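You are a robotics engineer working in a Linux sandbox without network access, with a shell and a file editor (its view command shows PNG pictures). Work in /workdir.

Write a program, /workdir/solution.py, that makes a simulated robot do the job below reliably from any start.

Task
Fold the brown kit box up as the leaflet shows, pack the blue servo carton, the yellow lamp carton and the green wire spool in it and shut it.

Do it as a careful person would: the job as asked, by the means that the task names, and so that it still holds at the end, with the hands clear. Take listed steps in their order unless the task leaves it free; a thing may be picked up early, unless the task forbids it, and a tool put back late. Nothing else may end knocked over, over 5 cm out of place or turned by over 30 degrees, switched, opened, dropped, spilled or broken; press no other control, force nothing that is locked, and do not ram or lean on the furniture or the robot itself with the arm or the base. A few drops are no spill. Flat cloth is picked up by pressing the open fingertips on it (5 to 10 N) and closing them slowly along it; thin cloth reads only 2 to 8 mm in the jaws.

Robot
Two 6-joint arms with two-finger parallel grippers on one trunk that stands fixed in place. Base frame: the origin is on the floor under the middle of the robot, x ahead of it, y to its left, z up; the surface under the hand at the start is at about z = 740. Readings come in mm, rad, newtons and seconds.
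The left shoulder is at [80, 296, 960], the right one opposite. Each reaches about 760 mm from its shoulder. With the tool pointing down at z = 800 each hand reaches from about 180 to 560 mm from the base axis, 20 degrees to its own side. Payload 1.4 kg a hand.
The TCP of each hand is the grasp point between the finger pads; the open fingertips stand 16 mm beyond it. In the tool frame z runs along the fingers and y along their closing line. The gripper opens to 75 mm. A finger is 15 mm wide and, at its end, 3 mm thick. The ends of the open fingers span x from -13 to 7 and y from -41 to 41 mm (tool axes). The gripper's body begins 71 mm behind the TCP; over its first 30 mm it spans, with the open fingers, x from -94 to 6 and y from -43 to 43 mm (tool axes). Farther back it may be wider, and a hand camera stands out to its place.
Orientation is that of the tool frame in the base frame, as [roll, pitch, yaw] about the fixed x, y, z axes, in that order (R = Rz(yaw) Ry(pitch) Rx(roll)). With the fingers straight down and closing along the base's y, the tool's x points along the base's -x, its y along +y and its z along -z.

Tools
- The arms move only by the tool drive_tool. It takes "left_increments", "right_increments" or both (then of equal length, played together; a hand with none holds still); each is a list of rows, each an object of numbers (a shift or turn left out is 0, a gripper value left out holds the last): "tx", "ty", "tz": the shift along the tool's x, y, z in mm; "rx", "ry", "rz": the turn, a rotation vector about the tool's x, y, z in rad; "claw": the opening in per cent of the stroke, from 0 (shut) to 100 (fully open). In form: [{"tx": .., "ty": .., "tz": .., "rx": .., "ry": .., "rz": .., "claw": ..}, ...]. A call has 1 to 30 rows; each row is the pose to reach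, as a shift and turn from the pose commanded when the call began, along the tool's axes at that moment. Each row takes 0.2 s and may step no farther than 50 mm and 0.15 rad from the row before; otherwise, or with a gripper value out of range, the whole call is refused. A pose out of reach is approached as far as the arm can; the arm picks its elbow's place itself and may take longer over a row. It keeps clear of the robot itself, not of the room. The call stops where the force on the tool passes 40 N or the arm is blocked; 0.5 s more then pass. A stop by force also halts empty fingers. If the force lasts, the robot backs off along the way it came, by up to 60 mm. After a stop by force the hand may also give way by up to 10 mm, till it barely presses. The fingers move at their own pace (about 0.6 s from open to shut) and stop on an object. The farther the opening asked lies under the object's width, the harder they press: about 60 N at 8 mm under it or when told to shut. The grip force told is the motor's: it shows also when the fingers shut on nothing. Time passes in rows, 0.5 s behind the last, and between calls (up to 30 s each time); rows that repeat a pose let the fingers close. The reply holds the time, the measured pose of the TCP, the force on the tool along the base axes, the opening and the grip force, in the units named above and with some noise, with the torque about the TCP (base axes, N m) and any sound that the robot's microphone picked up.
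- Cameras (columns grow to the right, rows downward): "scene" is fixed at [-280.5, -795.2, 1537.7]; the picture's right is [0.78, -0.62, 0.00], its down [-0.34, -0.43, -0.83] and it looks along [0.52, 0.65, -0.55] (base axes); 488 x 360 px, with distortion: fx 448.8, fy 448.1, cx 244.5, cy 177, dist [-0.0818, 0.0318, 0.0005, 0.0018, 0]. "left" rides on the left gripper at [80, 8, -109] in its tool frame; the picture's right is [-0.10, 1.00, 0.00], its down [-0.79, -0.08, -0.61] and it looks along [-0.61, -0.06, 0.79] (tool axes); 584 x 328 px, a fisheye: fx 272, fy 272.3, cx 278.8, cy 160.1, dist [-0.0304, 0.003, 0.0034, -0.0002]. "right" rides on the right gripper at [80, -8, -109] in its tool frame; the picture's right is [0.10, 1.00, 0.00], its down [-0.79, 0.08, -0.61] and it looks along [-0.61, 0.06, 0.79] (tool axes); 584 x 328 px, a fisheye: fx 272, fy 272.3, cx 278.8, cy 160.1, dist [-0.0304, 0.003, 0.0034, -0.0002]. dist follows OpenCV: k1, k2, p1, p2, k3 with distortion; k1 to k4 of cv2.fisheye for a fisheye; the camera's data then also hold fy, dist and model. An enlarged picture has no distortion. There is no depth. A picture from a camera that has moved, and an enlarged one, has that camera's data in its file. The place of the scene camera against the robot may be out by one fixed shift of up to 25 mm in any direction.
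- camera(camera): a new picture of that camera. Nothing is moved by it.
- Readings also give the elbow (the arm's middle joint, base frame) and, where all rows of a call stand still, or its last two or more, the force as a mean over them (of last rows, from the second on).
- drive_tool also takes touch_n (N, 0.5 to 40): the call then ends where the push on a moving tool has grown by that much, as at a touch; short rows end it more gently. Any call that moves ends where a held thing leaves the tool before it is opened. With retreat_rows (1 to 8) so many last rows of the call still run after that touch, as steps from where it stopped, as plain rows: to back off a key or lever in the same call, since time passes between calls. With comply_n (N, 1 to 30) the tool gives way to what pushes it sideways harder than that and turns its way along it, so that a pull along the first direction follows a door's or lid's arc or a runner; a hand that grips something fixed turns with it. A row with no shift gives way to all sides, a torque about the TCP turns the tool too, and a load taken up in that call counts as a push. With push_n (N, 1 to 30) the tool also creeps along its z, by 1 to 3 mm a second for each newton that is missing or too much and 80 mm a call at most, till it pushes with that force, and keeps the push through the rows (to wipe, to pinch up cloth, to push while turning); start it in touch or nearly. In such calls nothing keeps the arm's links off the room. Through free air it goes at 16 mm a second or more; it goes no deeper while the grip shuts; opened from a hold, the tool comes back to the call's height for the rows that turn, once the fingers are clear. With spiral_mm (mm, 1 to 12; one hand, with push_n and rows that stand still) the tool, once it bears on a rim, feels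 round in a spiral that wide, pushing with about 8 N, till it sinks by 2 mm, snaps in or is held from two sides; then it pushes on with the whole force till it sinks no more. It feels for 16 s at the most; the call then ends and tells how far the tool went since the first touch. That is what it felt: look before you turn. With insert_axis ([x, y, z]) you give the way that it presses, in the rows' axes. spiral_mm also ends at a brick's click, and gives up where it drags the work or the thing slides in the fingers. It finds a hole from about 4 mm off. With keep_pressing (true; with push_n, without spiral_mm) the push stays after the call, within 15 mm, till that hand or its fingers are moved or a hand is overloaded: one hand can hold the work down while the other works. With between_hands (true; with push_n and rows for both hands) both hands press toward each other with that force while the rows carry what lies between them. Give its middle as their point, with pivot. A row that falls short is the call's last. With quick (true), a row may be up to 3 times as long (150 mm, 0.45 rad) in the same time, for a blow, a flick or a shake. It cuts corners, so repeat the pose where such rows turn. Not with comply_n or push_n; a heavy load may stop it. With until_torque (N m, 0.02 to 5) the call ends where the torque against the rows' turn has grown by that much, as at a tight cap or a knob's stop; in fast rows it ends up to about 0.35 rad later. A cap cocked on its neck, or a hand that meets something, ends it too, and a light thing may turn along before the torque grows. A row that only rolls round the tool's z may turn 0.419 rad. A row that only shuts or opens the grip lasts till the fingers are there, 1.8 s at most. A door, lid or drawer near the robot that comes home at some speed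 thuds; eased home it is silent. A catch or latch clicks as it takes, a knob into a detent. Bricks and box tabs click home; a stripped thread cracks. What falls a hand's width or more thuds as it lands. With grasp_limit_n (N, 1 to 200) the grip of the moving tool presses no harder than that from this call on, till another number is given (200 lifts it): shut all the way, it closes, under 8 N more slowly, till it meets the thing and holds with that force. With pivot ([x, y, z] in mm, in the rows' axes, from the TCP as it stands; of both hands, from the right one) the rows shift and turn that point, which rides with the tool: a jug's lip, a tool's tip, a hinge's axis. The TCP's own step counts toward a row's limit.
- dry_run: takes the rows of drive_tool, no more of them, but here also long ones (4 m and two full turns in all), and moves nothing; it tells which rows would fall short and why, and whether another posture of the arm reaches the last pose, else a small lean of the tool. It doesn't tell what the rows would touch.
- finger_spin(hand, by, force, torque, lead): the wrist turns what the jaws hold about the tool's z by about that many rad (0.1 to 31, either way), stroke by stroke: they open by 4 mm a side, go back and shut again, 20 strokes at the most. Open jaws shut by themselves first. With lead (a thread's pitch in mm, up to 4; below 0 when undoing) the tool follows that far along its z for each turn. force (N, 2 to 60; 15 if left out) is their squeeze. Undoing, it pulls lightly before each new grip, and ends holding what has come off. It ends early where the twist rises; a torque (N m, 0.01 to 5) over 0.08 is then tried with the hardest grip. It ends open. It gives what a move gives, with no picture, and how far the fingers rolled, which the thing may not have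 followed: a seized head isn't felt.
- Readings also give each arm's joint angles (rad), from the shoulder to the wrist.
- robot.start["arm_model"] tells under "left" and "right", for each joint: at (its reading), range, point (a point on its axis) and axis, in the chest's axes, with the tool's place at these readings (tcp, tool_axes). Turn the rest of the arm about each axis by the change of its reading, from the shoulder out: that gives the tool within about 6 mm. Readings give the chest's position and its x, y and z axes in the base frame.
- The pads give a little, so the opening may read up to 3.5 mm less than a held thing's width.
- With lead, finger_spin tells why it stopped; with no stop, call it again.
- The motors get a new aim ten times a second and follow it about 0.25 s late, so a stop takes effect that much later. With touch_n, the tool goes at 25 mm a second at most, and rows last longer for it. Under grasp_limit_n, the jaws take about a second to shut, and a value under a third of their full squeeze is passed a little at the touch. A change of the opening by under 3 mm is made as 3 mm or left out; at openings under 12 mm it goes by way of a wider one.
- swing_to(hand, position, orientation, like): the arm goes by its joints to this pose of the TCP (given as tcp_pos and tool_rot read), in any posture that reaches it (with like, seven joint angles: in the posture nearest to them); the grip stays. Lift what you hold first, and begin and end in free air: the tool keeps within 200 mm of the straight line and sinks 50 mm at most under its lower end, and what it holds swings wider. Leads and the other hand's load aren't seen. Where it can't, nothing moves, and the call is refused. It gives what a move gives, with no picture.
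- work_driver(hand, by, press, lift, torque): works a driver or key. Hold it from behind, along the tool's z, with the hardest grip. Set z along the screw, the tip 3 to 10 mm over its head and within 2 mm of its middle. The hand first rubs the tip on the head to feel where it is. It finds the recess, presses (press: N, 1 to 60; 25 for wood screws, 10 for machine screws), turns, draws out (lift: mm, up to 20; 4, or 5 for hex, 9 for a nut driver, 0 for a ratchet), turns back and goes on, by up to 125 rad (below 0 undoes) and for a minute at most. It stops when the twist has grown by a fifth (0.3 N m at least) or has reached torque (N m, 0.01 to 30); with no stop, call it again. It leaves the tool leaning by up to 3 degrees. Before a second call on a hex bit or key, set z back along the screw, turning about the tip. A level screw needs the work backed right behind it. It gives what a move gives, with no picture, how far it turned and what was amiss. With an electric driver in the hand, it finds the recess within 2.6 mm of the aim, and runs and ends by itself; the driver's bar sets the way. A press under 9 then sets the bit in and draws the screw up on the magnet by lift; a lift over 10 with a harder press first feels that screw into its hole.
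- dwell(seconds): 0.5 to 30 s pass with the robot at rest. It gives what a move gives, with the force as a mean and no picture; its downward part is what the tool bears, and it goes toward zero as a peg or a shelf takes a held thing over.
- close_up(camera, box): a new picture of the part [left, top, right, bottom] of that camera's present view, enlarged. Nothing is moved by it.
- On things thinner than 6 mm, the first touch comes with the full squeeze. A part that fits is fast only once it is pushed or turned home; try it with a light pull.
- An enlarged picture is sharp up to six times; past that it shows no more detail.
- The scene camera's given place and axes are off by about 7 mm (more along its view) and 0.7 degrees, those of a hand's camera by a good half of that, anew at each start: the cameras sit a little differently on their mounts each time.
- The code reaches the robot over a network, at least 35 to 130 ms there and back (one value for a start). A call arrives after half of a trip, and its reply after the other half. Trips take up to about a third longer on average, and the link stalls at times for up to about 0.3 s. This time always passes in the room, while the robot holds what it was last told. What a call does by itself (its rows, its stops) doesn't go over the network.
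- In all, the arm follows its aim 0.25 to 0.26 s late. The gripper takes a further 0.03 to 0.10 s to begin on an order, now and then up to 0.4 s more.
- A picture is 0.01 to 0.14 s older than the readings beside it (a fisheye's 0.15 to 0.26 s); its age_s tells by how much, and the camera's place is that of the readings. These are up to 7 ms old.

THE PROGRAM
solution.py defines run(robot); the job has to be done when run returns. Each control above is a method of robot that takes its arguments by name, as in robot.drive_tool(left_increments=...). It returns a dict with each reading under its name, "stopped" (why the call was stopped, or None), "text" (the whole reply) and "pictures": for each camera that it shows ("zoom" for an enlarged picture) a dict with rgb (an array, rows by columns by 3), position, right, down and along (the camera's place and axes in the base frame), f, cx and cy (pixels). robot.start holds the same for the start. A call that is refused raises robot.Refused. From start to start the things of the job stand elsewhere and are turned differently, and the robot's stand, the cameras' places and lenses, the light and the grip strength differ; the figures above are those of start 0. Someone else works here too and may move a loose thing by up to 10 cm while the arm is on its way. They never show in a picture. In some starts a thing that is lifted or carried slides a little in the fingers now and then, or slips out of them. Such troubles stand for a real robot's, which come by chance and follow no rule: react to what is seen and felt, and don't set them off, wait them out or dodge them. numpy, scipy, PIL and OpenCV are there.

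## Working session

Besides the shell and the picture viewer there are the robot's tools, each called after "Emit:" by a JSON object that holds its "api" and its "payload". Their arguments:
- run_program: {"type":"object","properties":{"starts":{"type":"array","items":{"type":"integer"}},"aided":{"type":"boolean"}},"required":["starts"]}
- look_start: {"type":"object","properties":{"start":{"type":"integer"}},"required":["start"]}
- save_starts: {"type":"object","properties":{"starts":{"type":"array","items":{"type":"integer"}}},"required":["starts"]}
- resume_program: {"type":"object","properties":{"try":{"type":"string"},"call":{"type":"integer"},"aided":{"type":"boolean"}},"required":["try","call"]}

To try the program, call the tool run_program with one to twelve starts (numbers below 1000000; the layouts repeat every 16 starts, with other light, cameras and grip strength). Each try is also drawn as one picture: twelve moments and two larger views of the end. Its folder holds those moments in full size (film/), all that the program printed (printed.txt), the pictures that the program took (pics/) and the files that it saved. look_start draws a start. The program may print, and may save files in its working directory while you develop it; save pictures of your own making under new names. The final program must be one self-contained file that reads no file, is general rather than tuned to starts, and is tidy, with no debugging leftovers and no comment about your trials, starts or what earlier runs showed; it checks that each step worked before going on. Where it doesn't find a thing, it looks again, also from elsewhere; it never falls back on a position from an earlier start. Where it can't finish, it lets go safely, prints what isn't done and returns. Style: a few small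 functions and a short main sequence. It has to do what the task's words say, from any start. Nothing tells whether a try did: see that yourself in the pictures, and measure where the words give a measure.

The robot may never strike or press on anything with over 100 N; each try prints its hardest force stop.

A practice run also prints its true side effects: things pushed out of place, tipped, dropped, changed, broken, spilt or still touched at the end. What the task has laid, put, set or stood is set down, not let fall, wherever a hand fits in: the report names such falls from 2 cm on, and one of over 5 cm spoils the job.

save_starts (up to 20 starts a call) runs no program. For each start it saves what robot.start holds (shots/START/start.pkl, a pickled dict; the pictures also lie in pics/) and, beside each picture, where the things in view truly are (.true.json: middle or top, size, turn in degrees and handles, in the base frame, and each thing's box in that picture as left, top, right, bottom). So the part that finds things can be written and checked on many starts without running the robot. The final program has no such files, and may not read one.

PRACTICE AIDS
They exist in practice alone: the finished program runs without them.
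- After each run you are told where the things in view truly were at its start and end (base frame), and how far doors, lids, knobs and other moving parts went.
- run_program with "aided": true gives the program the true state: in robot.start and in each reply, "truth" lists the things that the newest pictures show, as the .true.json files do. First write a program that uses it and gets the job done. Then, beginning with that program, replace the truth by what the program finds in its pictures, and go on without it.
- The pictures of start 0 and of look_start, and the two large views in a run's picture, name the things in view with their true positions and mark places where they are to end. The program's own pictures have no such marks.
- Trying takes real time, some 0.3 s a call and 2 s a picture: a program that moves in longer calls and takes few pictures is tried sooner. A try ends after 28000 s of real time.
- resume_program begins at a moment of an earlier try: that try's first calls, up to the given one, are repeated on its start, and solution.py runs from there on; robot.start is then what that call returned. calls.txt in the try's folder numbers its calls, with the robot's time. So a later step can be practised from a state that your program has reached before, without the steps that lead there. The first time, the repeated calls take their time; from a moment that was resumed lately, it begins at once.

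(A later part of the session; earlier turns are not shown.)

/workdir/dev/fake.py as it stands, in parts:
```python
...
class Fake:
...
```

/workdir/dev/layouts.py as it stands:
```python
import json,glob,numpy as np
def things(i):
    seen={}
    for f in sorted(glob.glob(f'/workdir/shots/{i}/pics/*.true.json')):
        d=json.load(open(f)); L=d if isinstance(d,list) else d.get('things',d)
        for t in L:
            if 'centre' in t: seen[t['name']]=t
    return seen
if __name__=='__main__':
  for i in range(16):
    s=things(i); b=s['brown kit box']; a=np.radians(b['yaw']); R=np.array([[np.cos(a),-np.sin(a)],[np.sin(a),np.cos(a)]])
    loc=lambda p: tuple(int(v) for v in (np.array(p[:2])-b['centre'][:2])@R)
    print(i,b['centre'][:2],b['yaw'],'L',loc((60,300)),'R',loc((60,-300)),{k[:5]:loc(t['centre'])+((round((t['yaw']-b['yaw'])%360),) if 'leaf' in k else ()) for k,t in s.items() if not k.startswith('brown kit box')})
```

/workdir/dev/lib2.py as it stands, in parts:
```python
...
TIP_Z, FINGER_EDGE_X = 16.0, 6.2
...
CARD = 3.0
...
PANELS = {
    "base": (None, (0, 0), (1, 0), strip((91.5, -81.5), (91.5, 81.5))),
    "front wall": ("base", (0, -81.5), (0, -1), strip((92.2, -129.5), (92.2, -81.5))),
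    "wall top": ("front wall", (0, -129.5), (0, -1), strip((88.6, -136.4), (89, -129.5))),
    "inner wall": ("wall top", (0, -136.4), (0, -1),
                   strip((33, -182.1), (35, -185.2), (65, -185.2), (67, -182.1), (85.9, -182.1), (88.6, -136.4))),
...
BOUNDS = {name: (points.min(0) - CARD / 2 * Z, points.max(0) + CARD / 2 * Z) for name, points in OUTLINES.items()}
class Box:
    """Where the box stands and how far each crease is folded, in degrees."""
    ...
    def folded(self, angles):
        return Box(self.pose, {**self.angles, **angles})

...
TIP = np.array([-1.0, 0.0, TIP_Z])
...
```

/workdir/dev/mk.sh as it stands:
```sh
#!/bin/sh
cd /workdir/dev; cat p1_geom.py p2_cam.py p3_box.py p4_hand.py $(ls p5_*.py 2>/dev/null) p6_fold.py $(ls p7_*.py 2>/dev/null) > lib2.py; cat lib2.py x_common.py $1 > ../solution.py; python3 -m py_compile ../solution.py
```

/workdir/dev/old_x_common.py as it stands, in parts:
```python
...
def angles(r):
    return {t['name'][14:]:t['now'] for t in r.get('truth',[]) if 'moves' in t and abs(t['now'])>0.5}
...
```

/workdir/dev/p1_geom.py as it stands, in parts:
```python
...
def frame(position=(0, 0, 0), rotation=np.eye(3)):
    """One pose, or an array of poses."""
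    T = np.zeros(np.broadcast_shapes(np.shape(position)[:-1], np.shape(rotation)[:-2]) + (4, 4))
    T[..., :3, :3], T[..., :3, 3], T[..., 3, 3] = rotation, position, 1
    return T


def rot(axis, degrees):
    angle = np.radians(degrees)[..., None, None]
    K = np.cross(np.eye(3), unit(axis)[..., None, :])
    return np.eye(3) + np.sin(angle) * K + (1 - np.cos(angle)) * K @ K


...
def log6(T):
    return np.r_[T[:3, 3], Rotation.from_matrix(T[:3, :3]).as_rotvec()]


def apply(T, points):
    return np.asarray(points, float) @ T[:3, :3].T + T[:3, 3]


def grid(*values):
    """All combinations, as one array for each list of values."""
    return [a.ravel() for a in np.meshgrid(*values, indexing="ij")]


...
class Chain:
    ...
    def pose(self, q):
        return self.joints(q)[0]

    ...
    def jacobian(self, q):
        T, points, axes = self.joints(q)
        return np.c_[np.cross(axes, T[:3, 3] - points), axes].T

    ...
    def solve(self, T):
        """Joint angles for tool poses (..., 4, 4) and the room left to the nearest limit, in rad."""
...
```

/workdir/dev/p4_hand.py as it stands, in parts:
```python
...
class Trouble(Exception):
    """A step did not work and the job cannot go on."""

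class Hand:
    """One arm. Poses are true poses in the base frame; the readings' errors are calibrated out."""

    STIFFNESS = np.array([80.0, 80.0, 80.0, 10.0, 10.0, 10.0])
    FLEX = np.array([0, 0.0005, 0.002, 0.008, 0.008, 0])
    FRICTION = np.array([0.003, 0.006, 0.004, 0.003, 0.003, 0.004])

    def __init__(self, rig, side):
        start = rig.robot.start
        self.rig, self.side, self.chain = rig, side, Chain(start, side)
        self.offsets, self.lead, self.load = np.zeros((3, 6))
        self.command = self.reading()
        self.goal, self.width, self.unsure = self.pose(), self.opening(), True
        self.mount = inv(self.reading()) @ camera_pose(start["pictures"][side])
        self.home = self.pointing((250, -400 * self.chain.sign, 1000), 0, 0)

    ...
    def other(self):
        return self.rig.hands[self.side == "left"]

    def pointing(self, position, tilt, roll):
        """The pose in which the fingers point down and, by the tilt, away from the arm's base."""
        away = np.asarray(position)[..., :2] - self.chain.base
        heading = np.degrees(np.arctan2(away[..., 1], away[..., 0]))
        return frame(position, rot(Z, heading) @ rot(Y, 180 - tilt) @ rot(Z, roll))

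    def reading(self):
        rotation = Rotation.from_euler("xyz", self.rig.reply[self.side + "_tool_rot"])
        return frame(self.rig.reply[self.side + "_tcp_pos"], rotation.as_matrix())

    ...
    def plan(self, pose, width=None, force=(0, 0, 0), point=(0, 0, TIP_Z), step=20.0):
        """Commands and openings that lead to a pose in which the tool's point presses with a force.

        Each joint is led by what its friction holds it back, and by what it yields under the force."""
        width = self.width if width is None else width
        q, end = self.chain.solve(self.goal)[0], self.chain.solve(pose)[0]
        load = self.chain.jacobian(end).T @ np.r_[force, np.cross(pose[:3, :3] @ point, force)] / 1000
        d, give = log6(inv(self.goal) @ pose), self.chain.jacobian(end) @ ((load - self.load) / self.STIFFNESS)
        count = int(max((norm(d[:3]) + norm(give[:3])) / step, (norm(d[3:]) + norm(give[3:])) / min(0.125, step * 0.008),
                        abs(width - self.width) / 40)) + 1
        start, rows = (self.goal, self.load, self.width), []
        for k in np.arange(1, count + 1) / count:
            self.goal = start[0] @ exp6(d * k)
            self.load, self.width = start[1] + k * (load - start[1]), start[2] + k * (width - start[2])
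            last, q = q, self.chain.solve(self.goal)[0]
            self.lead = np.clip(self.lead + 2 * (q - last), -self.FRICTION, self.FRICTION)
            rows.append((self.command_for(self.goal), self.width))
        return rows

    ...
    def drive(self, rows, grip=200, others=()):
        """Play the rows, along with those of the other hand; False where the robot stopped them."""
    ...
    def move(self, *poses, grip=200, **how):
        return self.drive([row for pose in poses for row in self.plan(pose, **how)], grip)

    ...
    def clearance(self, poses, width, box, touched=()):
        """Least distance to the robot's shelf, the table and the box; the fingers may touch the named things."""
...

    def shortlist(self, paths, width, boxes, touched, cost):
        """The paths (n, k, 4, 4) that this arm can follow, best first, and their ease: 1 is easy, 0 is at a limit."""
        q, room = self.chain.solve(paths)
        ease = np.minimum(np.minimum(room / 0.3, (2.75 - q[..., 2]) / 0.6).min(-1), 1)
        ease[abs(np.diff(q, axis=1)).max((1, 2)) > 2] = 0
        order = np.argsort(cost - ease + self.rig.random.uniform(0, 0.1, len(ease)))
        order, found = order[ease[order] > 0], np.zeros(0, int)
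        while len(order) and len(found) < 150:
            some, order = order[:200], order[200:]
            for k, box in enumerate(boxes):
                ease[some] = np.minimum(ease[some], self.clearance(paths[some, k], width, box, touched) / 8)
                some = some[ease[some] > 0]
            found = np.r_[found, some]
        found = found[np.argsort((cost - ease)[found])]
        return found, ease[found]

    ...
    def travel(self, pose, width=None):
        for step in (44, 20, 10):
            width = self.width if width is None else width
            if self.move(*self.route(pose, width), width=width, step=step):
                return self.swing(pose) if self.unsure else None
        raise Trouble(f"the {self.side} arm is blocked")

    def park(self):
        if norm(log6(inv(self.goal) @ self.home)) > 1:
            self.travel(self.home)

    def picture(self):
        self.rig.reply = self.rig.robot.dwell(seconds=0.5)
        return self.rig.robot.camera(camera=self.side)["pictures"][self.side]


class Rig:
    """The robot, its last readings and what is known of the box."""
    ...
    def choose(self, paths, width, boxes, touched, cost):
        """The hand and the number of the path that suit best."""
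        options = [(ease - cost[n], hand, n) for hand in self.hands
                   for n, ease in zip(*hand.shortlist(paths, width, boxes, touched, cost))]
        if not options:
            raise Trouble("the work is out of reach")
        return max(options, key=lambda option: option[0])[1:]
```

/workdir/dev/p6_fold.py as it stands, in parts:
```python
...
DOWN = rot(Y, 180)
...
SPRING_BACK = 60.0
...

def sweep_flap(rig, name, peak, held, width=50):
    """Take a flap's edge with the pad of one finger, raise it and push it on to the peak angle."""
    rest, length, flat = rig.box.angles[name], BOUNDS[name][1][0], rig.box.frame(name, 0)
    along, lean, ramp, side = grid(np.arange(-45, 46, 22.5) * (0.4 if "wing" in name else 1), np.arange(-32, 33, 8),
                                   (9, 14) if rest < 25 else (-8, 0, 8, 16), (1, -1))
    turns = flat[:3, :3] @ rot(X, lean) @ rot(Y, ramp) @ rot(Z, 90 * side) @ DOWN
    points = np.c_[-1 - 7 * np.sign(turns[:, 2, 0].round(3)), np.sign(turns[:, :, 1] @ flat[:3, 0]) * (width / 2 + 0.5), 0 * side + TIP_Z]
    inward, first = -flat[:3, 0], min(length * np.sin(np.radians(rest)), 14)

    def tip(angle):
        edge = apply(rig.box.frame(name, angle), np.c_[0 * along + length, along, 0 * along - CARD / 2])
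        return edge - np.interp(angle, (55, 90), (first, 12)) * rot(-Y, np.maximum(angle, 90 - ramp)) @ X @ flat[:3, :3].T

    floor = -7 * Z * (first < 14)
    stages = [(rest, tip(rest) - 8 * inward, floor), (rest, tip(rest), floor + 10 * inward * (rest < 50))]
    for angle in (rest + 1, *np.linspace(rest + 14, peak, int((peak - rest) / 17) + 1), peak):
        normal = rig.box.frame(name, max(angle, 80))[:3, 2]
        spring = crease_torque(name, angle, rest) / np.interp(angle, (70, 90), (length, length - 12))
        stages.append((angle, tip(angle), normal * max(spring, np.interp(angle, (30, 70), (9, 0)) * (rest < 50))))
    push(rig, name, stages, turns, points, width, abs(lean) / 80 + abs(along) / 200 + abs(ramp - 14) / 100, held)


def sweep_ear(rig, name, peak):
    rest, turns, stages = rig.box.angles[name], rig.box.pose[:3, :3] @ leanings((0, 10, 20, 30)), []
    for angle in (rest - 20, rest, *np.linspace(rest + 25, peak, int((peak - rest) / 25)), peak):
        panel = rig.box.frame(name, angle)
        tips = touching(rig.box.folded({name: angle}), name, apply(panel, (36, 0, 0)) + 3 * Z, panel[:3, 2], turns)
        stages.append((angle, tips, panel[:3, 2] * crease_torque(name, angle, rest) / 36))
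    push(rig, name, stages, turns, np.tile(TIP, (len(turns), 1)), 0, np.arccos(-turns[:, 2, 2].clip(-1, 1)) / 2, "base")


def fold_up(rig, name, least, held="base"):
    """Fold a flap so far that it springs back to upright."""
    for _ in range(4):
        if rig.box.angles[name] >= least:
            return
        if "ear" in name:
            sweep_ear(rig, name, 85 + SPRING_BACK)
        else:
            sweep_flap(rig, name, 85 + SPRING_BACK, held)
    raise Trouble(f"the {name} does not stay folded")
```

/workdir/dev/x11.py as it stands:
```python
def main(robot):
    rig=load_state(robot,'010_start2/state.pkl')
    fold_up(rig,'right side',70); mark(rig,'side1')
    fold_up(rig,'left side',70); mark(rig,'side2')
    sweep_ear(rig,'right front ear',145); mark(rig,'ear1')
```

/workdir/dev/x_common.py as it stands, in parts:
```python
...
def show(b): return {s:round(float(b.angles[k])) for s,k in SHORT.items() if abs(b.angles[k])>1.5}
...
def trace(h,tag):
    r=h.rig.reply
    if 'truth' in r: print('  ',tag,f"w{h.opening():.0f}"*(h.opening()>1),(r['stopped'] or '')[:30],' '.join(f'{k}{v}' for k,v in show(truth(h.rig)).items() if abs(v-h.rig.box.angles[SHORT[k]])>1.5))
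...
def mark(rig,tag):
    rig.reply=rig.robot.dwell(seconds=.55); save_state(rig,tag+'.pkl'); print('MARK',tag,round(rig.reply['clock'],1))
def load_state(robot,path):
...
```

Emit:
{"api": "resume_program", "payload": {"try": "010_start2", "call": 43, "aided": true}}

```text
start 2: the program ran to its end; ended at 147 s after 55 calls; force stops 3, the hardest at 40 N; side effects: none; picture: runs/030_start2/film.png
truly, at the start (base frame, mm): brown kit box middle [414.0, -106.0, 741.0], turned -162.0 degrees; blue servo carton middle [397.0, 198.0, 751.0], turned -97.0 degrees; brown kit box inside top [414.0, -108.0, 743.0], turned -162.0 degrees; yellow lamp carton middle [583.0, 174.0, 750.0], turned 151.0 degrees; green wire spool middle [484.0, 276.0, 751.0], turned 77.0 degrees; brown kit box right front ear middle [271.0, -38.0, 741.0], turned to -0.0 degrees (shut 90.0, open 0.0); brown kit box right side middle [303.0, -141.0, 741.0], turned to 0.0 degrees (shut 90.0, open 0.0); brown kit box front wall middle [382.0, -5.0, 741.0], turned to -0.0 degrees (shut 90.0, open 0.0); brown kit box wall top middle [374.0, 21.0, 741.0], turned to -0.0 degrees (shut 90.0, open 0.0); brown kit box inner wall middle [366.0, 47.0, 741.0], turned to 0.0 degrees (shut 90.0, open 0.0); brown kit box right back ear middle [335.0, -241.0, 741.0], turned to 0.0 degrees (shut 90.0, open 0.0); brown kit box back wall middle [446.0, -207.0, 741.0], turned to -0.0 degrees (shut 90.0, open 0.0); brown kit box left front ear middle [492.0, 31.0, 741.0], turned to -0.0 degrees (shut 90.0, open 0.0); brown kit box left side middle [524.0, -71.0, 741.0], turned to 0.0 degrees (shut 90.0, open 0.0); brown kit box right lid wing middle [376.0, -338.0, 741.0], turned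 to 0.0 degrees (shut 90.0, open 0.0); brown kit box left back ear middle [556.0, -172.0, 741.0], turned to 0.0 degrees (shut 90.0, open 0.0)
truly, at the end (base frame, mm): brown kit box middle [415.0, -107.0, 741.0], turned -162.0 degrees; blue servo carton middle [397.0, 198.0, 751.0], turned -97.0 degrees; brown kit box inside top [416.0, -108.0, 743.0], turned -162.0 degrees; yellow lamp carton middle [583.0, 174.0, 750.0], turned 151.0 degrees; green wire spool middle [484.0, 276.0, 751.0], turned 77.0 degrees; brown kit box right side middle [305.0, -142.0, 742.0], turned to 0.0 degrees (shut 90.0, open 0.0); brown kit box front wall middle [383.0, -6.0, 742.0], turned to 0.2 degrees (shut 90.0, open 0.0); brown kit box wall top middle [375.0, 20.0, 742.0], turned to -0.0 degrees (shut 90.0, open 0.0); brown kit box left front ear middle [493.0, 31.0, 742.0], turned to 0.1 degrees (shut 90.0, open 0.0); brown kit box inner wall middle [366.0, 46.0, 742.0], turned to -0.0 degrees (shut 90.0, open 0.0); brown kit box left side middle [526.0, -71.0, 742.0], turned to 0.1 degrees (shut 90.0, open 0.0); brown kit box right back ear middle [338.0, -242.0, 742.0], turned to 0.2 degrees (shut 90.0, open 0.0); brown kit box right front ear middle [273.0, -40.0, 742.0], turned to 0.3 degrees (shut 90.0, open 0.0); brown kit box back wall middle [448.0, -207.0, 741.0], turned to 0.0 degrees (shut 90.0, open 0.0); brown kit box left back ear middle [557.0, -171.0, 742.0], turned to 0.1 degrees (shut 90.0, open 0.0); brown kit box right lid wing middle [379.0, -338.0, 741.0], turned to -0.0 degrees (shut 90.0, open 0.0)
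truly, parts that move: brown kit box right front ear turns from 90 (shut) to 0 (open) degrees: -0 at the start, -0 to 0.3 on the way, 0.3 at the end; brown kit box right side turns from 90 (shut) to 0 (open) degrees: 0 at the start, 0 to 11.4 on the way, 0 at the end; brown kit box front wall turns from 90 (shut) to 0 (open) degrees: -0 at the start, -0 to 0.2 on the way, 0.2 at the end; brown kit box wall top turns from 90 (shut) to 0 (open) degrees: -0 at the start, -0 to -0 on the way, -0 at the end; brown kit box inner wall turns from 90 (shut) to 0 (open) degrees: 0 at the start, 0 to 0 on the way, -0 at the end; brown kit box right back ear turns from 90 (shut) to 0 (open) degrees: 0 at the start, 0 to 0.2 on the way, 0.2 at the end; brown kit box back wall turns from 90 (shut) to 0 (open) degrees: -0 at the start, -0 to 0.1 on the way, 0 at the end; brown kit box left front ear turns from 90 (shut) to 0 (open) degrees: -0 at the start, -0 to 0.1 on the way, 0.1 at the end
team 0.19
  SAYS 56.0 stopped in row 13 (left hand): the arm was blocked (hand on something outside); the commanded pose is now the measured one
  SAYS 71.1 stopped in row 3 (right hand): the force on the tool passed its limit at 40 N (the readings are from after the stop); the commanded pose is now the measured one
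  SAYS 73.6 stopped in row 7 (left hand): the arm was blocked (hand on something outside); the commanded pose is now the measured one
right side right [[-0.0, 1.0, 0.0], [-0.24, -0.0, -0.97], [126.63, 23.5, 21.69]] hold [-65.3 -11.2   5. ] -> {}
team 0.47
  SAYS 91.9 stopped in row 2 (right hand): the force on the tool passed its limit at 40 N (the readings are from after the stop); the commanded pose is now the measured one
right side right [[0.0, 1.0, 0.0], [-0.16, 0.0, -0.99], [124.82, 0.9, 19.79]] hold [-51.3 -41.6   5. ] -> {}
team 0.17
   [ 0.  0. -7.] [0. 0. 0.] lag[-7.6  0.2 -1.7] [-0.   0.  -0.1] w50  
   [-10.   0.  -7.] [0. 0. 0.] lag[-0.7 -0.1 -2.1] [ 2.7 -0.1 -1.2] w51  
   [-8.9 -0.   1.6] [0. 0. 0.] lag[ 2.3  0.1 -1.9] [ 2.4 -0.5 -1.3] w51  
   [-8.9 -0.   1.6] [0. 0. 0.] lag[ 1.7 -0.6 -0.4] [ 2.4 -0.5 -1.2] w51  rs11
   [-8.8 -0.   1.5] [0. 0. 0.] lag[ 80.1  23.4 -37.6] [ 2.5 -0.4 -1.1] w50  
right side right [[0.01, 1.0, 0.0], [-0.24, 0.0, -0.97], [128.7, 21.99, 21.69]] hold [-33.4 -27.2   5. ] -> {}
team 0.29
  SAYS 139.9 stopped in row 2 (right hand): the force on the tool passed its limit at 40 N (the readings are from after the stop); the commanded pose is now the measured one
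right side right [[0.0, 0.99, -0.14], [-0.16, -0.14, -0.98], [123.87, -2.88, 20.43]] hold [-26.3 -47.5   5. ] -> {}
TROUBLE the right side does not stay folded
MARK end 146.8
```

```bash
cd /workdir/runs; cat $(ls -d 0* | tail -1)/printed.txt | cut -c1-170 | head -70
```

```text
team 0.19
  SAYS 56.0 stopped in row 13 (left hand): the arm was blocked (hand on something outside); the commanded pose is now the measured one
  SAYS 71.1 stopped in row 3 (right hand): the force on the tool passed its limit at 40 N (the readings are from after the stop); the commanded pose is now the measured o
  SAYS 73.6 stopped in row 7 (left hand): the arm was blocked (hand on something outside); the commanded pose is now the measured one
right side right [[-0.0, 1.0, 0.0], [-0.24, -0.0, -0.97], [126.63, 23.5, 21.69]] hold [-65.3 -11.2   5. ] -> {}
team 0.47
  SAYS 91.9 stopped in row 2 (right hand): the force on the tool passed its limit at 40 N (the readings are from after the stop); the commanded pose is now the measured o
right side right [[0.0, 1.0, 0.0], [-0.16, 0.0, -0.99], [124.82, 0.9, 19.79]] hold [-51.3 -41.6   5. ] -> {}
team 0.17
   [ 0.  0. -7.] [0. 0. 0.] lag[-7.6  0.2 -1.7] [-0.   0.  -0.1] w50  
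   [-10.   0.  -7.] [0. 0. 0.] lag[-0.7 -0.1 -2.1] [ 2.7 -0.1 -1.2] w51  
   [-8.9 -0.   1.6] [0. 0. 0.] lag[ 2.3  0.1 -1.9] [ 2.4 -0.5 -1.3] w51  
   [-8.9 -0.   1.6] [0. 0. 0.] lag[ 1.7 -0.6 -0.4] [ 2.4 -0.5 -1.2] w51  rs11
   [-8.8 -0.   1.5] [0. 0. 0.] lag[ 80.1  23.4 -37.6] [ 2.5 -0.4 -1.1] w50  
right side right [[0.01, 1.0, 0.0], [-0.24, 0.0, -0.97], [128.7, 21.99, 21.69]] hold [-33.4 -27.2   5. ] -> {}
team 0.29
  SAYS 139.9 stopped in row 2 (right hand): the force on the tool passed its limit at 40 N (the readings are from after the stop); the commanded pose is now the measured 
right side right [[0.0, 0.99, -0.14], [-0.16, -0.14, -0.98], [123.87, -2.88, 20.43]] hold [-26.3 -47.5   5. ] -> {}
TROUBLE the right side does not stay folded
MARK end 146.8
```

```bash
cd /workdir/dev
cat > x13.py <<'E'
def main(robot):
    rig=load_state(robot,'010_start2/state.pkl'); h=rig.hands[1]; h.other.park(); np.set_printoptions(precision=2)
    for r,tilt,lat in ((230,0,0),(270,14,0),(330,14,0),(450,0,0),(450,0,.55),(520,14,0),(560,30,0)):
        p=np.array([60+r*np.cos(.35),-300+r*np.sin(.35),743.])
        if r<340: p=np.array([60+r,-330,740.])
        T=h.pointing(p,tilt,0)@frame(-TIP); h.travel(frame(50*Z)@T,0); h.move(frame(5*Z)@T); q=h.chain.solve(T)[0]; last=''
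        for f in (0,6,12,16,19,22,25,28):
            rows=h.plan(T,force=-f*Z-lat*f*Y,point=TIP); cmd=rows[-1][0]; ok=h.drive(rows)
            if not ok: print('  stop at',f,'planned lag',h.chain.solve(cmd)[0]-q,norm(cmd[:3,3]-T[:3,3]).round()); break
            d=log6(inv(h.reading())@h.command); last=f"{f} read {norm(rig.reply['right_force']):.0f} lag {h.chain.solve(h.command)[0]-h.chain.solve(h.reading())[0]} {norm(d[:3]):.0f} {norm(d[3:]):.2f}"
        print(r,tilt,lat,'elbow',q[2].round(2),last); h.move(T,frame(50*Z)@T)
E
./mk.sh x13.py
```

```text
(no output)
```

Emit:
{"api": "resume_program", "payload": {"try": "010_start2", "call": 43}}

```text
start 2: the program crashed; ended at 44 s after 1 calls; force stops 0; side effects: none; picture: runs/031_start2/film.png
truly, at the start (base frame, mm): brown kit box middle [414.0, -106.0, 741.0], turned -162.0 degrees; blue servo carton middle [397.0, 198.0, 751.0], turned -97.0 degrees; brown kit box inside top [414.0, -108.0, 743.0], turned -162.0 degrees; yellow lamp carton middle [583.0, 174.0, 750.0], turned 151.0 degrees; green wire spool middle [484.0, 276.0, 751.0], turned 77.0 degrees; brown kit box right front ear middle [271.0, -38.0, 741.0], turned to -0.0 degrees (shut 90.0, open 0.0); brown kit box right side middle [303.0, -141.0, 741.0], turned to 0.0 degrees (shut 90.0, open 0.0); brown kit box front wall middle [382.0, -5.0, 741.0], turned to -0.0 degrees (shut 90.0, open 0.0); brown kit box wall top middle [374.0, 21.0, 741.0], turned to -0.0 degrees (shut 90.0, open 0.0); brown kit box inner wall middle [366.0, 47.0, 741.0], turned to 0.0 degrees (shut 90.0, open 0.0); brown kit box right back ear middle [335.0, -241.0, 741.0], turned to 0.0 degrees (shut 90.0, open 0.0); brown kit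 box back wall middle [446.0, -207.0, 741.0], turned to -0.0 degrees (shut 90.0, open 0.0); brown kit box left front ear middle [492.0, 31.0, 741.0], turned to -0.0 degrees (shut 90.0, open 0.0); brown kit box left side middle [524.0, -71.0, 741.0], turned to 0.0 degrees (shut 90.0, open 0.0); brown kit box right lid wing middle [376.0, -338.0, 741.0], turned to 0.0 degrees (shut 90.0, open 0.0); brown kit box left back ear middle [556.0, -172.0, 741.0], turned to 0.0 degrees (shut 90.0, open 0.0)
truly, at the end (base frame, mm): brown kit box middle [414.0, -106.0, 741.0], turned -162.0 degrees; blue servo carton middle [397.0, 198.0, 751.0], turned -97.0 degrees; brown kit box inside top [414.0, -108.0, 743.0], turned -162.0 degrees; yellow lamp carton middle [583.0, 174.0, 750.0], turned 151.0 degrees; green wire spool middle [484.0, 276.0, 751.0], turned 77.0 degrees; brown kit box right front ear middle [271.0, -38.0, 741.0], turned to -0.0 degrees (shut 90.0, open 0.0); brown kit box front wall middle [382.0, -5.0, 741.0], turned to -0.0 degrees (shut 90.0, open 0.0); brown kit box right side middle [303.0, -141.0, 741.0], turned to 0.0 degrees (shut 90.0, open 0.0); brown kit box wall top middle [374.0, 21.0, 741.0], turned to -0.0 degrees (shut 90.0, open 0.0); brown kit box inner wall middle [366.0, 47.0, 741.0], turned to 0.0 degrees (shut 90.0, open 0.0); brown kit box left front ear middle [492.0, 31.0, 741.0], turned to -0.0 degrees (shut 90.0, open 0.0); brown kit box right back ear middle [335.0, -241.0, 741.0], turned to 0.0 degrees (shut 90.0, open 0.0); brown kit box back wall middle [446.0, -207.0, 741.0], turned to -0.0 degrees (shut 90.0, open 0.0); brown kit box left side middle [524.0, -71.0, 741.0], turned to 0.0 degrees (shut 90.0, open 0.0);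 brown kit box left back ear middle [556.0, -172.0, 741.0], turned to 0.0 degrees (shut 90.0, open 0.0); brown kit box lid middle [476.0, -303.0, 741.0], turned to 0.0 degrees (shut 90.0, open 0.0)
truly, parts that move: brown kit box right front ear turns from 90 (shut) to 0 (open) degrees: -0 at the start, -0 to -0 on the way, -0 at the end; brown kit box right side turns from 90 (shut) to 0 (open) degrees: 0 at the start, 0 to 0 on the way, 0 at the end; brown kit box front wall turns from 90 (shut) to 0 (open) degrees: -0 at the start, -0 to -0 on the way, -0 at the end; brown kit box wall top turns from 90 (shut) to 0 (open) degrees: -0 at the start, -0 to -0 on the way, -0 at the end; brown kit box inner wall turns from 90 (shut) to 0 (open) degrees: 0 at the start, 0 to 0 on the way, 0 at the end; brown kit box right back ear turns from 90 (shut) to 0 (open) degrees: 0 at the start, 0 to 0 on the way, 0 at the end; brown kit box back wall turns from 90 (shut) to 0 (open) degrees: -0 at the start, -0 to -0 on the way, -0 at the end; brown kit box left front ear turns from 90 (shut) to 0 (open) degrees: -0 at the start, -0 to -0 on the way, -0 at the end
Traceback (most recent call last):
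  File "solution.py", line 721, in run
    try: main(Spy(robot))
         ~~~~^^^^^^^^^^^^
  File "solution.py", line 739, in main
    rig=load_state(robot,'010_start2/state.pkl'); h=rig.hands[1]; h.other.park(); np.set_printoptions(precision=2)
  File "solution.py", line 717, in load_state
    else: rig.box=Box(B); rig.shift=B@inv(truth(rig).pose)
                                          ~~~~~^^^^^
  File "solution.py", line 688, in truth
    b=Box(TRUE['pose'],{k:v for k,v in TRUE.items() if k!='pose'})
          ~~~~^^^^^^^^
KeyError: 'pose'
```

Emit:
{"api": "resume_program", "payload": {"try": "010_start2", "call": 43, "aided": true}}

```text
start 2: the program ran to its end; ended at 128 s after 77 calls; force stops 0; side effects: none; picture: runs/032_start2/film.png
truly, at the start (base frame, mm): brown kit box middle [414.0, -106.0, 741.0], turned -162.0 degrees; blue servo carton middle [397.0, 198.0, 751.0], turned -97.0 degrees; brown kit box inside top [414.0, -108.0, 743.0], turned -162.0 degrees; yellow lamp carton middle [583.0, 174.0, 750.0], turned 151.0 degrees; green wire spool middle [484.0, 276.0, 751.0], turned 77.0 degrees; brown kit box right front ear middle [271.0, -38.0, 741.0], turned to -0.0 degrees (shut 90.0, open 0.0); brown kit box right side middle [303.0, -141.0, 741.0], turned to 0.0 degrees (shut 90.0, open 0.0); brown kit box front wall middle [382.0, -5.0, 741.0], turned to -0.0 degrees (shut 90.0, open 0.0); brown kit box wall top middle [374.0, 21.0, 741.0], turned to -0.0 degrees (shut 90.0, open 0.0); brown kit box inner wall middle [366.0, 47.0, 741.0], turned to 0.0 degrees (shut 90.0, open 0.0); brown kit box right back ear middle [335.0, -241.0, 741.0], turned to 0.0 degrees (shut 90.0, open 0.0); brown kit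 box back wall middle [446.0, -207.0, 741.0], turned to -0.0 degrees (shut 90.0, open 0.0); brown kit box left front ear middle [492.0, 31.0, 741.0], turned to -0.0 degrees (shut 90.0, open 0.0); brown kit box left side middle [524.0, -71.0, 741.0], turned to 0.0 degrees (shut 90.0, open 0.0); brown kit box right lid wing middle [376.0, -338.0, 741.0], turned to 0.0 degrees (shut 90.0, open 0.0); brown kit box left back ear middle [556.0, -172.0, 741.0], turned to 0.0 degrees (shut 90.0, open 0.0)
truly, at the end (base frame, mm): brown kit box middle [408.0, -143.0, 742.0], turned -162.0 degrees; blue servo carton middle [397.0, 198.0, 751.0], turned -97.0 degrees; brown kit box inside top [409.0, -145.0, 743.0], turned -162.0 degrees; yellow lamp carton middle [583.0, 174.0, 750.0], turned 151.0 degrees; green wire spool middle [484.0, 276.0, 751.0], turned 77.0 degrees; brown kit box left side middle [518.0, -107.0, 742.0], turned to 0.2 degrees (shut 90.0, open 0.0); brown kit box left back ear middle [551.0, -207.0, 742.0], turned to 0.1 degrees (shut 90.0, open 0.0); brown kit box left front ear middle [484.0, -5.0, 742.0], turned to 0.0 degrees (shut 90.0, open 0.0); box leaflet middle [737.0, -143.0, 873.0], turned -99.0 degrees; brown kit box back wall middle [441.0, -244.0, 741.0], turned to -0.0 degrees (shut 90.0, open 0.0); brown kit box front wall middle [375.0, -43.0, 742.0], turned to 0.1 degrees (shut 90.0, open 0.0); brown kit box left lid wing middle [574.0, -309.0, 742.0], turned to 0.0 degrees (shut 90.0, open 0.0); brown kit box wall top middle [366.0, -17.0, 742.0], turned to 0.0 degrees (shut 90.0, open 0.0); brown kit box inner wall middle [358.0, 9.0, 742.0], turned to -0.0 degrees (shut 90.0, open 0.0); brown kit box lid middle [473.0, -339.0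, 741.0], turned to 0.0 degrees (shut 90.0, open 0.0); brown kit box right side middle [298.0, -180.0, 742.0], turned to 0.4 degrees (shut 90.0, open 0.0)
truly, parts that move: brown kit box right front ear turns from 90 (shut) to 0 (open) degrees: -0 at the start, -0 to -0 on the way, -0 at the end; brown kit box right side turns from 90 (shut) to 0 (open) degrees: 0 at the start, 0 to 0.4 on the way, 0.4 at the end; brown kit box front wall turns from 90 (shut) to 0 (open) degrees: -0 at the start, -0 to 0.5 on the way, 0.1 at the end; brown kit box wall top turns from 90 (shut) to 0 (open) degrees: -0 at the start, -0 to -0 on the way, 0 at the end; brown kit box inner wall turns from 90 (shut) to 0 (open) degrees: 0 at the start, 0 to 0 on the way, -0 at the end; brown kit box right back ear turns from 90 (shut) to 0 (open) degrees: 0 at the start, 0 to 0.3 on the way, 0.3 at the end; brown kit box back wall turns from 90 (shut) to 0 (open) degrees: -0 at the start, -0.1 to 0.2 on the way, -0 at the end; brown kit box left front ear turns from 90 (shut) to 0 (open) degrees: -0 at the start, -0 to -0 on the way, 0 at the end
230 0 0 elbow 2.34 28 read 28 lag [ 0.    0.08  0.04 -0.13 -0.    0.  ] 27 0.01
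270 14 0 elbow 2.44 28 read 28 lag [ 0.    0.09  0.06  0.04 -0.01 -0.  ] 66 0.20
330 14 0 elbow 2.17 28 read 29 lag [ 0.    0.12  0.07  0.05 -0.01  0.  ] 82 0.24
450 0 0 elbow 1.05 28 read 28 lag [ 0.    0.15  0.07 -0.12 -0.   -0.  ] 90 0.11
450 0 0.55 elbow 1.05 28 read 28 lag [-0.05  0.16  0.08 -0.03  0.06 -0.01] 99 0.22
520 14 0 elbow 0.98 28 read 27 lag [-0.    0.17  0.1   0.06  0.    0.  ] 136 0.33
  SAYS 125.6 stopped in row 2 (right hand): the arm was blocked (hand on something outside); the commanded pose is now the measured one
  stop at 19 planned lag [ 0.02  0.15  0.07  0.15 -0.02  0.03] 137.0
560 30 0 elbow 1.27 16 read 17 lag [-0.    0.11  0.07  0.15  0.    0.  ] 122 0.33
MARK end 128.3
```

```bash
cd /workdir/dev
cat > t5.py <<'E'
from fake import *
from layouts import things
globals().update({k:v for k,v in vars(S).items() if not k.startswith('__')})
rb=Fake(2); rig=S.Rig(rb)
def twist_paths(box,name,peak):
    along,lean,side,d=grid(np.arange(-50,51,25)*(0.5 if 'wing' in name else 1),np.arange(-48,49,6),(1,-1),(12,20,28))
    out=[]
    for a in (90,115,peak):
        local=frame(np.c_[d,along,0*d],rot(Z,lean)@rot(Y,-90)@rot(Z,90-90*side)@rot(Z,90))@frame(-TIP)
        out.append(box.frame(name,a)@local)
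    return np.stack([frame(60*Z)@out[0],*out],1),(along,lean,side,d)
def best(box,name,peak):
    P,par=twist_paths(box,name,peak); r=[]
    for h in rig.hands:
        f,e=h.shortlist(P,3,[box.folded({name:a}) for a in (90,90,115,peak)],[name,PANELS[name][0],'table'],np.zeros(len(P)))
        if len(f): r.append((round(float(e[0]),2),h.side[0],[int(p[f[0]]) for p in par[1:]]))
    return max(r) if r else None
print((twist_paths(Box(np.eye(4)),'right side',145)[0][len(grid(range(5),range(17),range(2),range(3))[0])//2,1]).round(2))
for i in range(16):
    b=things(i)['brown kit box']; box=Box(frame([*b['centre'][:2],740],rot(Z,b['yaw'])))
    print(i,'near',best(box,'right side',143),best(box,'right side',130),'far',best(box.folded({'right side':85}),'left side',143))
E
./mk.sh x11.py; OMP_NUM_THREADS=1 python3 t5.py
```

```text
[[ 0.  -1.  -0.  91.5]
 [-1.  -0.   0.  -1. ]
 [-0.   0.  -1.  29.5]
 [ 0.   0.   0.   1. ]]
0 near (1.0, 'r', [30, 1, 28]) (1.0, 'r', [24, 1, 28]) far (1.0, 'r', [-30, -1, 28])
1 near None (1.0, 'r', [42, 1, 28]) far (0.72, 'r', [-42, -1, 20])
2 near (1.0, 'l', [-30, -1, 28]) (1.0, 'l', [-30, -1, 20]) far (1.0, 'l', [36, 1, 12])
3 near (0.85, 'r', [30, 1, 20]) (1.0, 'r', [24, 1, 12]) far (1.0, 'r', [-18, -1, 12])
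4 near (1.0, 'r', [12, 1, 12]) (1.0, 'r', [-6, 1, 20]) far (1.0, 'r', [-12, -1, 20])
5 near (0.85, 'r', [24, 1, 28]) (1.0, 'r', [12, 1, 20]) far (1.0, 'r', [0, -1, 12])
6 near (1.0, 'r', [24, 1, 12]) (1.0, 'r', [30, 1, 28]) far (1.0, 'r', [-18, -1, 20])
7 near (1.0, 'r', [30, 1, 28]) (1.0, 'r', [6, 1, 20]) far (1.0, 'r', [-24, -1, 20])
8 near (0.86, 'r', [24, 1, 28]) (1.0, 'r', [12, 1, 20]) far (1.0, 'r', [6, -1, 12])
9 near (0.13, 'l', [-42, -1, 28]) (1.0, 'l', [-42, -1, 28]) far (0.83, 'l', [42, 1, 28])
10 near (1.0, 'r', [30, 1, 20]) (1.0, 'r', [18, 1, 12]) far (1.0, 'r', [0, -1, 28])
11 near None (0.87, 'r', [36, 1, 28]) far (0.84, 'r', [-30, -1, 12])
12 near (1.0, 'l', [-30, -1, 20]) (1.0, 'l', [-24, -1, 28]) far (1.0, 'l', [30, 1, 28])
13 near (1.0, 'r', [-6, 1, 28]) (1.0, 'r', [-12, 1, 28]) far (1.0, 'r', [6, -1, 28])
14 near (0.94, 'r', [36, 1, 28]) (1.0, 'r', [36, 1, 12]) far (1.0, 'r', [-42, -1, 28])
15 near (1.0, 'r', [18, 1, 12]) (1.0, 'r', [24, 1, 28]) far (1.0, 'r', [-30, -1, 20])
```

```bash
cd /workdir/dev
cp p6_fold.py old_p6_pad.py
python3 - <<'E'
s=open('p4_hand.py').read()
s=s.replace('''        load = self.chain.jacobian(end).T @ np.r_[force, np.cross(pose[:3, :3] @ point, force)] / 1000
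        d, give = log6(inv(self.goal) @ pose), self.chain.jacobian(end) @ ((load - self.load) / self.STIFFNESS)
''','''        J = self.chain.jacobian(end)
        load = J.T @ np.r_[force, np.cross(pose[:3, :3] @ point, force)] / 1000
        load /= max(1, norm(J[3:] @ (load / self.STIFFNESS)) / self.MOST_YIELD)
        d, give = log6(inv(self.goal) @ pose), J @ ((load - self.load) / self.STIFFNESS)
''')
s=s.replace("    FRICTION = np.array([0.003, 0.006, 0.004, 0.003, 0.003, 0.004])\n","    FRICTION = np.array([0.003, 0.006, 0.004, 0.003, 0.003, 0.004])\n    MOST_YIELD = 0.29\n")
s=s.replace("(2.75 - q[..., 2]) / 0.6","(2.55 - q[..., 2]) / 0.4")
s=s.replace('''            for k, box in enumerate(boxes):
                ease[some] = np.minimum(ease[some], self.clearance(paths[some, k], width, box, touched) / 8)''','''            for k, (box, width) in enumerate(zip(boxes, np.broadcast_to(widths, len(boxes)))):
                ease[some] = np.minimum(ease[some], self.clearance(paths[some, k], width, box, touched) / 6)''')
s=s.replace("def shortlist(self, paths, width, boxes","def shortlist(self, paths, widths, boxes")
s=s.replace('''        if not options:
            raise Trouble("the work is out of reach")
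        return max(options''','''        if not options:
            raise OutOfReach("the work is out of reach")
        return max(options''')
s=s.replace('''class Hand:''','''class OutOfReach(Trouble):
    """No hand can do a move where the box stands."""


class Hand:''')
open('p4_hand.py','w').write(s)
s=open('p6_fold.py').read()
i=s.index('def sweep_flap('); j=s.index('def sweep_ear('); k=s.index('def fold_up(')
new='''def pry(rig, name):
    """One finger holds the card down, the other takes a flap's edge, and the hand tilts."""
    box, flat = rig.box, Box(rig.box.pose).frame(name)
    edge = apply(inv(flat) @ box.frame(name), (BOUNDS[name][1][0] - 3 * (name == "inner wall"), 0, -CARD / 2))
    back = min(70.5 - edge[0], 32)
    wide, narrow = 75, edge[0] + back
    along, lean, side, tilt = grid(np.arange(-60, 61, 20), np.arange(-36, 37, 6), (1, -1), (42, 35, 28, 21))
    turns = rot(X, lean) @ rot(Z, 90 * side) @ DOWN
    corner = -1 - 7 * np.sign(turns[:, 2, 0].round(3))

    def tips(width):
        return np.c_[corner, side * (width / 2 + 1.5), 0 * side + TIP_Z]

    def poses(width, slope, height=0):
        return flat @ frame((-back, 0, CARD / 2 + height) + np.multiply.outer(along, Y), rot(-Y, slope) @ turns) @ frame(-tips(width))

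    hover = max(edge[2], 0) + 45
    hand, n = rig.choose(np.stack([poses(wide, -2, hover), poses(wide, -2), poses(narrow, tilt)], 1), wide,
                         [box, box, box.folded({name: 60})], [*PANELS, "table"], abs(lean) / 70 + abs(along) / 400 + (42 - tilt) / 50)
    hand.approach(poses(wide, -2, hover)[n], wide)
    flat = Box(rig.box.pose).frame(name)
    press, grip, tip = -19 * Z, 12 if edge[2] < 6 else 7, tips(narrow)[n]
    between = tip * (1, 0.5 if edge[2] < 6 else 1, 1)
    rows = hand.plan(poses(wide, -2, hover)[n]) + hand.plan(poses(wide, -2, 8)[n]) + hand.plan(poses(wide, -2)[n], step=8)
    rows += hand.plan(hand.goal, force=press, point=between) + hand.plan(poses(narrow, -2)[n], narrow, press, between)
    hand.drive(rows + hand.plan(hand.goal, 0, press, between)[-1:] * 2, grip)
    trace(hand, 'squeezed')
    hand.move(poses(narrow - 4, tilt)[n], force=press, point=tip, step=35, grip=grip)
    trace(hand, 'tilted')
    rows = hand.plan(poses(wide, tilt)[n], wide, press / 4, tip)
    hand.drive(rows + hand.plan(poses(wide, tilt / 2, 25)[n]) + hand.plan(poses(wide, -2, 75)[n], step=30))
    observe(hand)
    print('pry', name, hand.side, 'along', along[n], 'lean', lean[n], 'side', side[n], 'tilt', tilt[n], '->', show(rig.box))


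def pinches(rig, name, reach):
    """Tool poses in a panel's frame that take it by its faces, no farther out than reach, and their lean from its crease."""
    (low, high), random = BOUNDS[name], rig.random
    tips = random.uniform((6, low[1] + 10, 0), (reach, high[1] - 10, 0), (2500, 3))
    lean, side = random.uniform(-60, 60, len(tips)), random.choice((0, 180), len(tips))
    turns = rot(Z, lean) @ rot(Y, -90) @ rot(Z, side + 90)
    return frame(tips, turns) @ frame(-TIP), lean


def twist(rig, name, peak):
    """Pinch a raised flap, turn it to the peak angle and let it spring back."""
    box, rest, length = rig.box, rig.box.angles[name], BOUNDS[name][1][0]
    grips, lean = pinches(rig, name, length - 19)
    start = np.minimum(rest + rig.random.uniform(0, 36, len(grips)), max(rest, 95))
    end = np.where(np.arange(len(grips)) % 2, peak, rig.random.uniform(min(peak, max(110, 20 + rest / 0.62)), peak, len(grips)))
    final = np.maximum(rest, 0.62 * (end - 15))

    def paths(box):
        opened = [box.frame(name, angle) @ frame(-offset[:, None] * Z) @ grips
                  for angle, offset in ((start, length / 2 * np.sin(np.radians(start - rest))), (final, 0 * final))]
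        turning = [box.frame(name, start + k * (end - start)) @ grips for k in (0, 0.5, 1)]
        return np.stack([opened[0] @ frame(-45 * Z), opened[0], *turning, opened[1], opened[1] @ frame(-45 * Z)], 1)

    boxes = [box, box, *[box.folded({name: angle}) for angle in (70, 105, peak, 80, 80)]]
    cost = (peak - end) / 25 + abs(lean) / 150 + (start - rest) / 120 + apply_each(grips, TIP)[:, 0] / 150
    hand, n = rig.choose(paths(box), (50, 50, 3, 3, 3, 30, 30), boxes, [name], cost)
    hand.approach(paths(box)[n, 0], 50)
    path, at = paths(rig.box)[n], lambda angle: rig.box.frame(name, angle) @ grips[n]
    hand.move(*path[:2])
    hand.drive(hand.plan(path[2], 20) + hand.plan(path[2], 0)[-1:] * 3)
    trace(hand, 'pinched')
    hand.move(*map(at, np.linspace(start[n], end[n], 7)), force=-4 * Z)
    trace(hand, 'twisted')
    rows = [row for angle in np.linspace(end[n], final[n], 4) for row in hand.plan(at(angle))]
    hand.drive(rows + hand.plan(path[5], 30) * 2 + hand.plan(path[6]))
    observe(hand)
    print('twist', name, hand.side, apply(grips[n], TIP), 'lean', lean[n].round(), start[n].round(), end[n].round(), '->', show(rig.box))


'''
fold='''def fold_up(rig, name, least):
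    """Fold a flap so far that it springs back to upright."""
    for _ in range(9):
        if rig.box.angles[name] >= least:
            return
        if "ear" in name:
            sweep_ear(rig, name, 85 + SPRING_BACK)
            continue
        try:
            twist(rig, name, 85 + SPRING_BACK) if rig.box.angles[name] > 25 else pry(rig, name)
        except OutOfReach:
            pry(rig, name)
    raise Trouble(f"the {name} does not stay folded")
'''
open('p6_fold.py','w').write(s[:i]+new+s[j:k]+fold)
s=open('p4_hand.py').read()
s=s.replace('''    def park(self):''','''    def approach(self, pose, width):
        """Go to where a piece of work begins, with the other hand out of the way, and look at the box."""
        self.other.park()
        self.travel(pose, width)
        observe(self)

    def park(self):''')
open('p4_hand.py','w').write(s)
s=open('p1_geom.py').read()
s=s.replace('''def grid(''','''def apply_each(poses, point):
    return poses[..., :3, :3] @ point + poses[..., :3, 3]


def grid(''')
open('p1_geom.py','w').write(s)
E
sed -i 's/rot(Y, -90) @ rot(Z, side + 90)/rot(Y, -90) @ rot(Z, side + 90)/' p6_fold.py
cat > t3.py <<'E'
from fake import *
import time
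from layouts import things
globals().update({k:v for k,v in vars(S).items() if not k.startswith('__')})
S.observe=lambda h: h.picture()
S.Hand.pose=lambda h,reading=None: getattr(h,'goal',h.reading())
for i in map(int,sys.argv[1:]):
  rb=Fake(i); rig=S.Rig(rb); b=things(i)['brown kit box']; rig.box=S.Box(S.frame([*b['centre'][:2],740],S.rot(S.Z,b['yaw'])))
  print(i,pinches(rig,'right side',20)[0][0].round(2).tolist())
  for name in ('right side','left side'):
    t0=time.time()
    try:
        pry(rig,name)
        for r in (30,45,65):
            rig.box.angles[name]=r
            try: twist(rig,name,145)
            except OutOfReach: print('no twist from',r)
    except Trouble as e: print(name,e)
    rig.box.angles[name]=82; print(round(rb.t),round(time.time()-t0,1))
E
./mk.sh x11.py; OMP_NUM_THREADS=1 python3 t3.py 2 0
```

```text
2 [[-0.06, -0.0, -1.0, 30.83], [1.0, 0.0, -0.06, -29.55], [0.0, -1.0, 0.0, -0.0], [0.0, 0.0, 0.0, 1.0]]
pry right side right along -20 lean 0 side -1 tilt 28 -> {}
twist right side left [28.1  3.1  0. ] lean -36.0 63.0 145.0 -> {'rs': 30}
twist right side left [ 25.3 -47.2   0. ] lean -33.0 68.0 145.0 -> {'rs': 45}
twist right side left [ 28.6 -19.2   0. ] lean -36.0 72.0 145.0 -> {'rs': 65}
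69 1.8
pry left side left along 60 lean -30 side -1 tilt 42 -> {'rs': 82}
twist left side left [23.8 55.1  0. ] lean 37.0 65.0 145.0 -> {'rs': 82, 'ls': 30}
twist left side left [25.7 31.5  0. ] lean 37.0 81.0 145.0 -> {'rs': 82, 'ls': 45}
twist left side left [25.  42.2  0. ] lean 39.0 91.0 145.0 -> {'rs': 82, 'ls': 65}
125 1.0
0 [[-0.06, -0.0, -1.0, 30.83], [1.0, 0.0, -0.06, -29.55], [0.0, -1.0, 0.0, -0.0], [0.0, 0.0, 0.0, 1.0]]
pry right side right along 0 lean -18 side -1 tilt 42 -> {}
twist right side right [22.2 24.4  0. ] lean 24.0 63.0 145.0 -> {'rs': 30}
twist right side right [ 21.9 -23.    0. ] lean 31.0 70.0 145.0 -> {'rs': 45}
twist right side right [21.9 -9.7  0. ] lean 29.0 70.0 145.0 -> {'rs': 65}
61 1.7
pry left side right along -60 lean 18 side 1 tilt 42 -> {'rs': 82}
twist left side right [ 23.  -31.8   0. ] lean -45.0 63.0 139.0 -> {'rs': 82, 'ls': 30}
twist left side right [ 26.3 -32.3   0. ] lean -29.0 81.0 145.0 -> {'rs': 82, 'ls': 45}
twist left side right [ 24.8 -26.6   0. ] lean -26.0 82.0 145.0 -> {'rs': 82, 'ls': 65}
116 1.7
```

```bash
cd /workdir/dev; cat > x11.py <<'E'
def main(robot):
    rig=load_state(robot,'010_start2/state.pkl')
    fold_up(rig,'right side',74); mark(rig,'side1')
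    fold_up(rig,'left side',74); mark(rig,'side2')
    sweep_ear(rig,'right front ear',145); mark(rig,'ear1')
E
./mk.sh x11.py; cat > last.sh <<'E'
#!/bin/sh
cd /workdir/runs; cat $(ls -d [0-9]* | tail -1)/printed.txt | cut -c1-${2:-170} | head -${1:-70}
E
chmod +x last.sh
```

```text
(no output)
```

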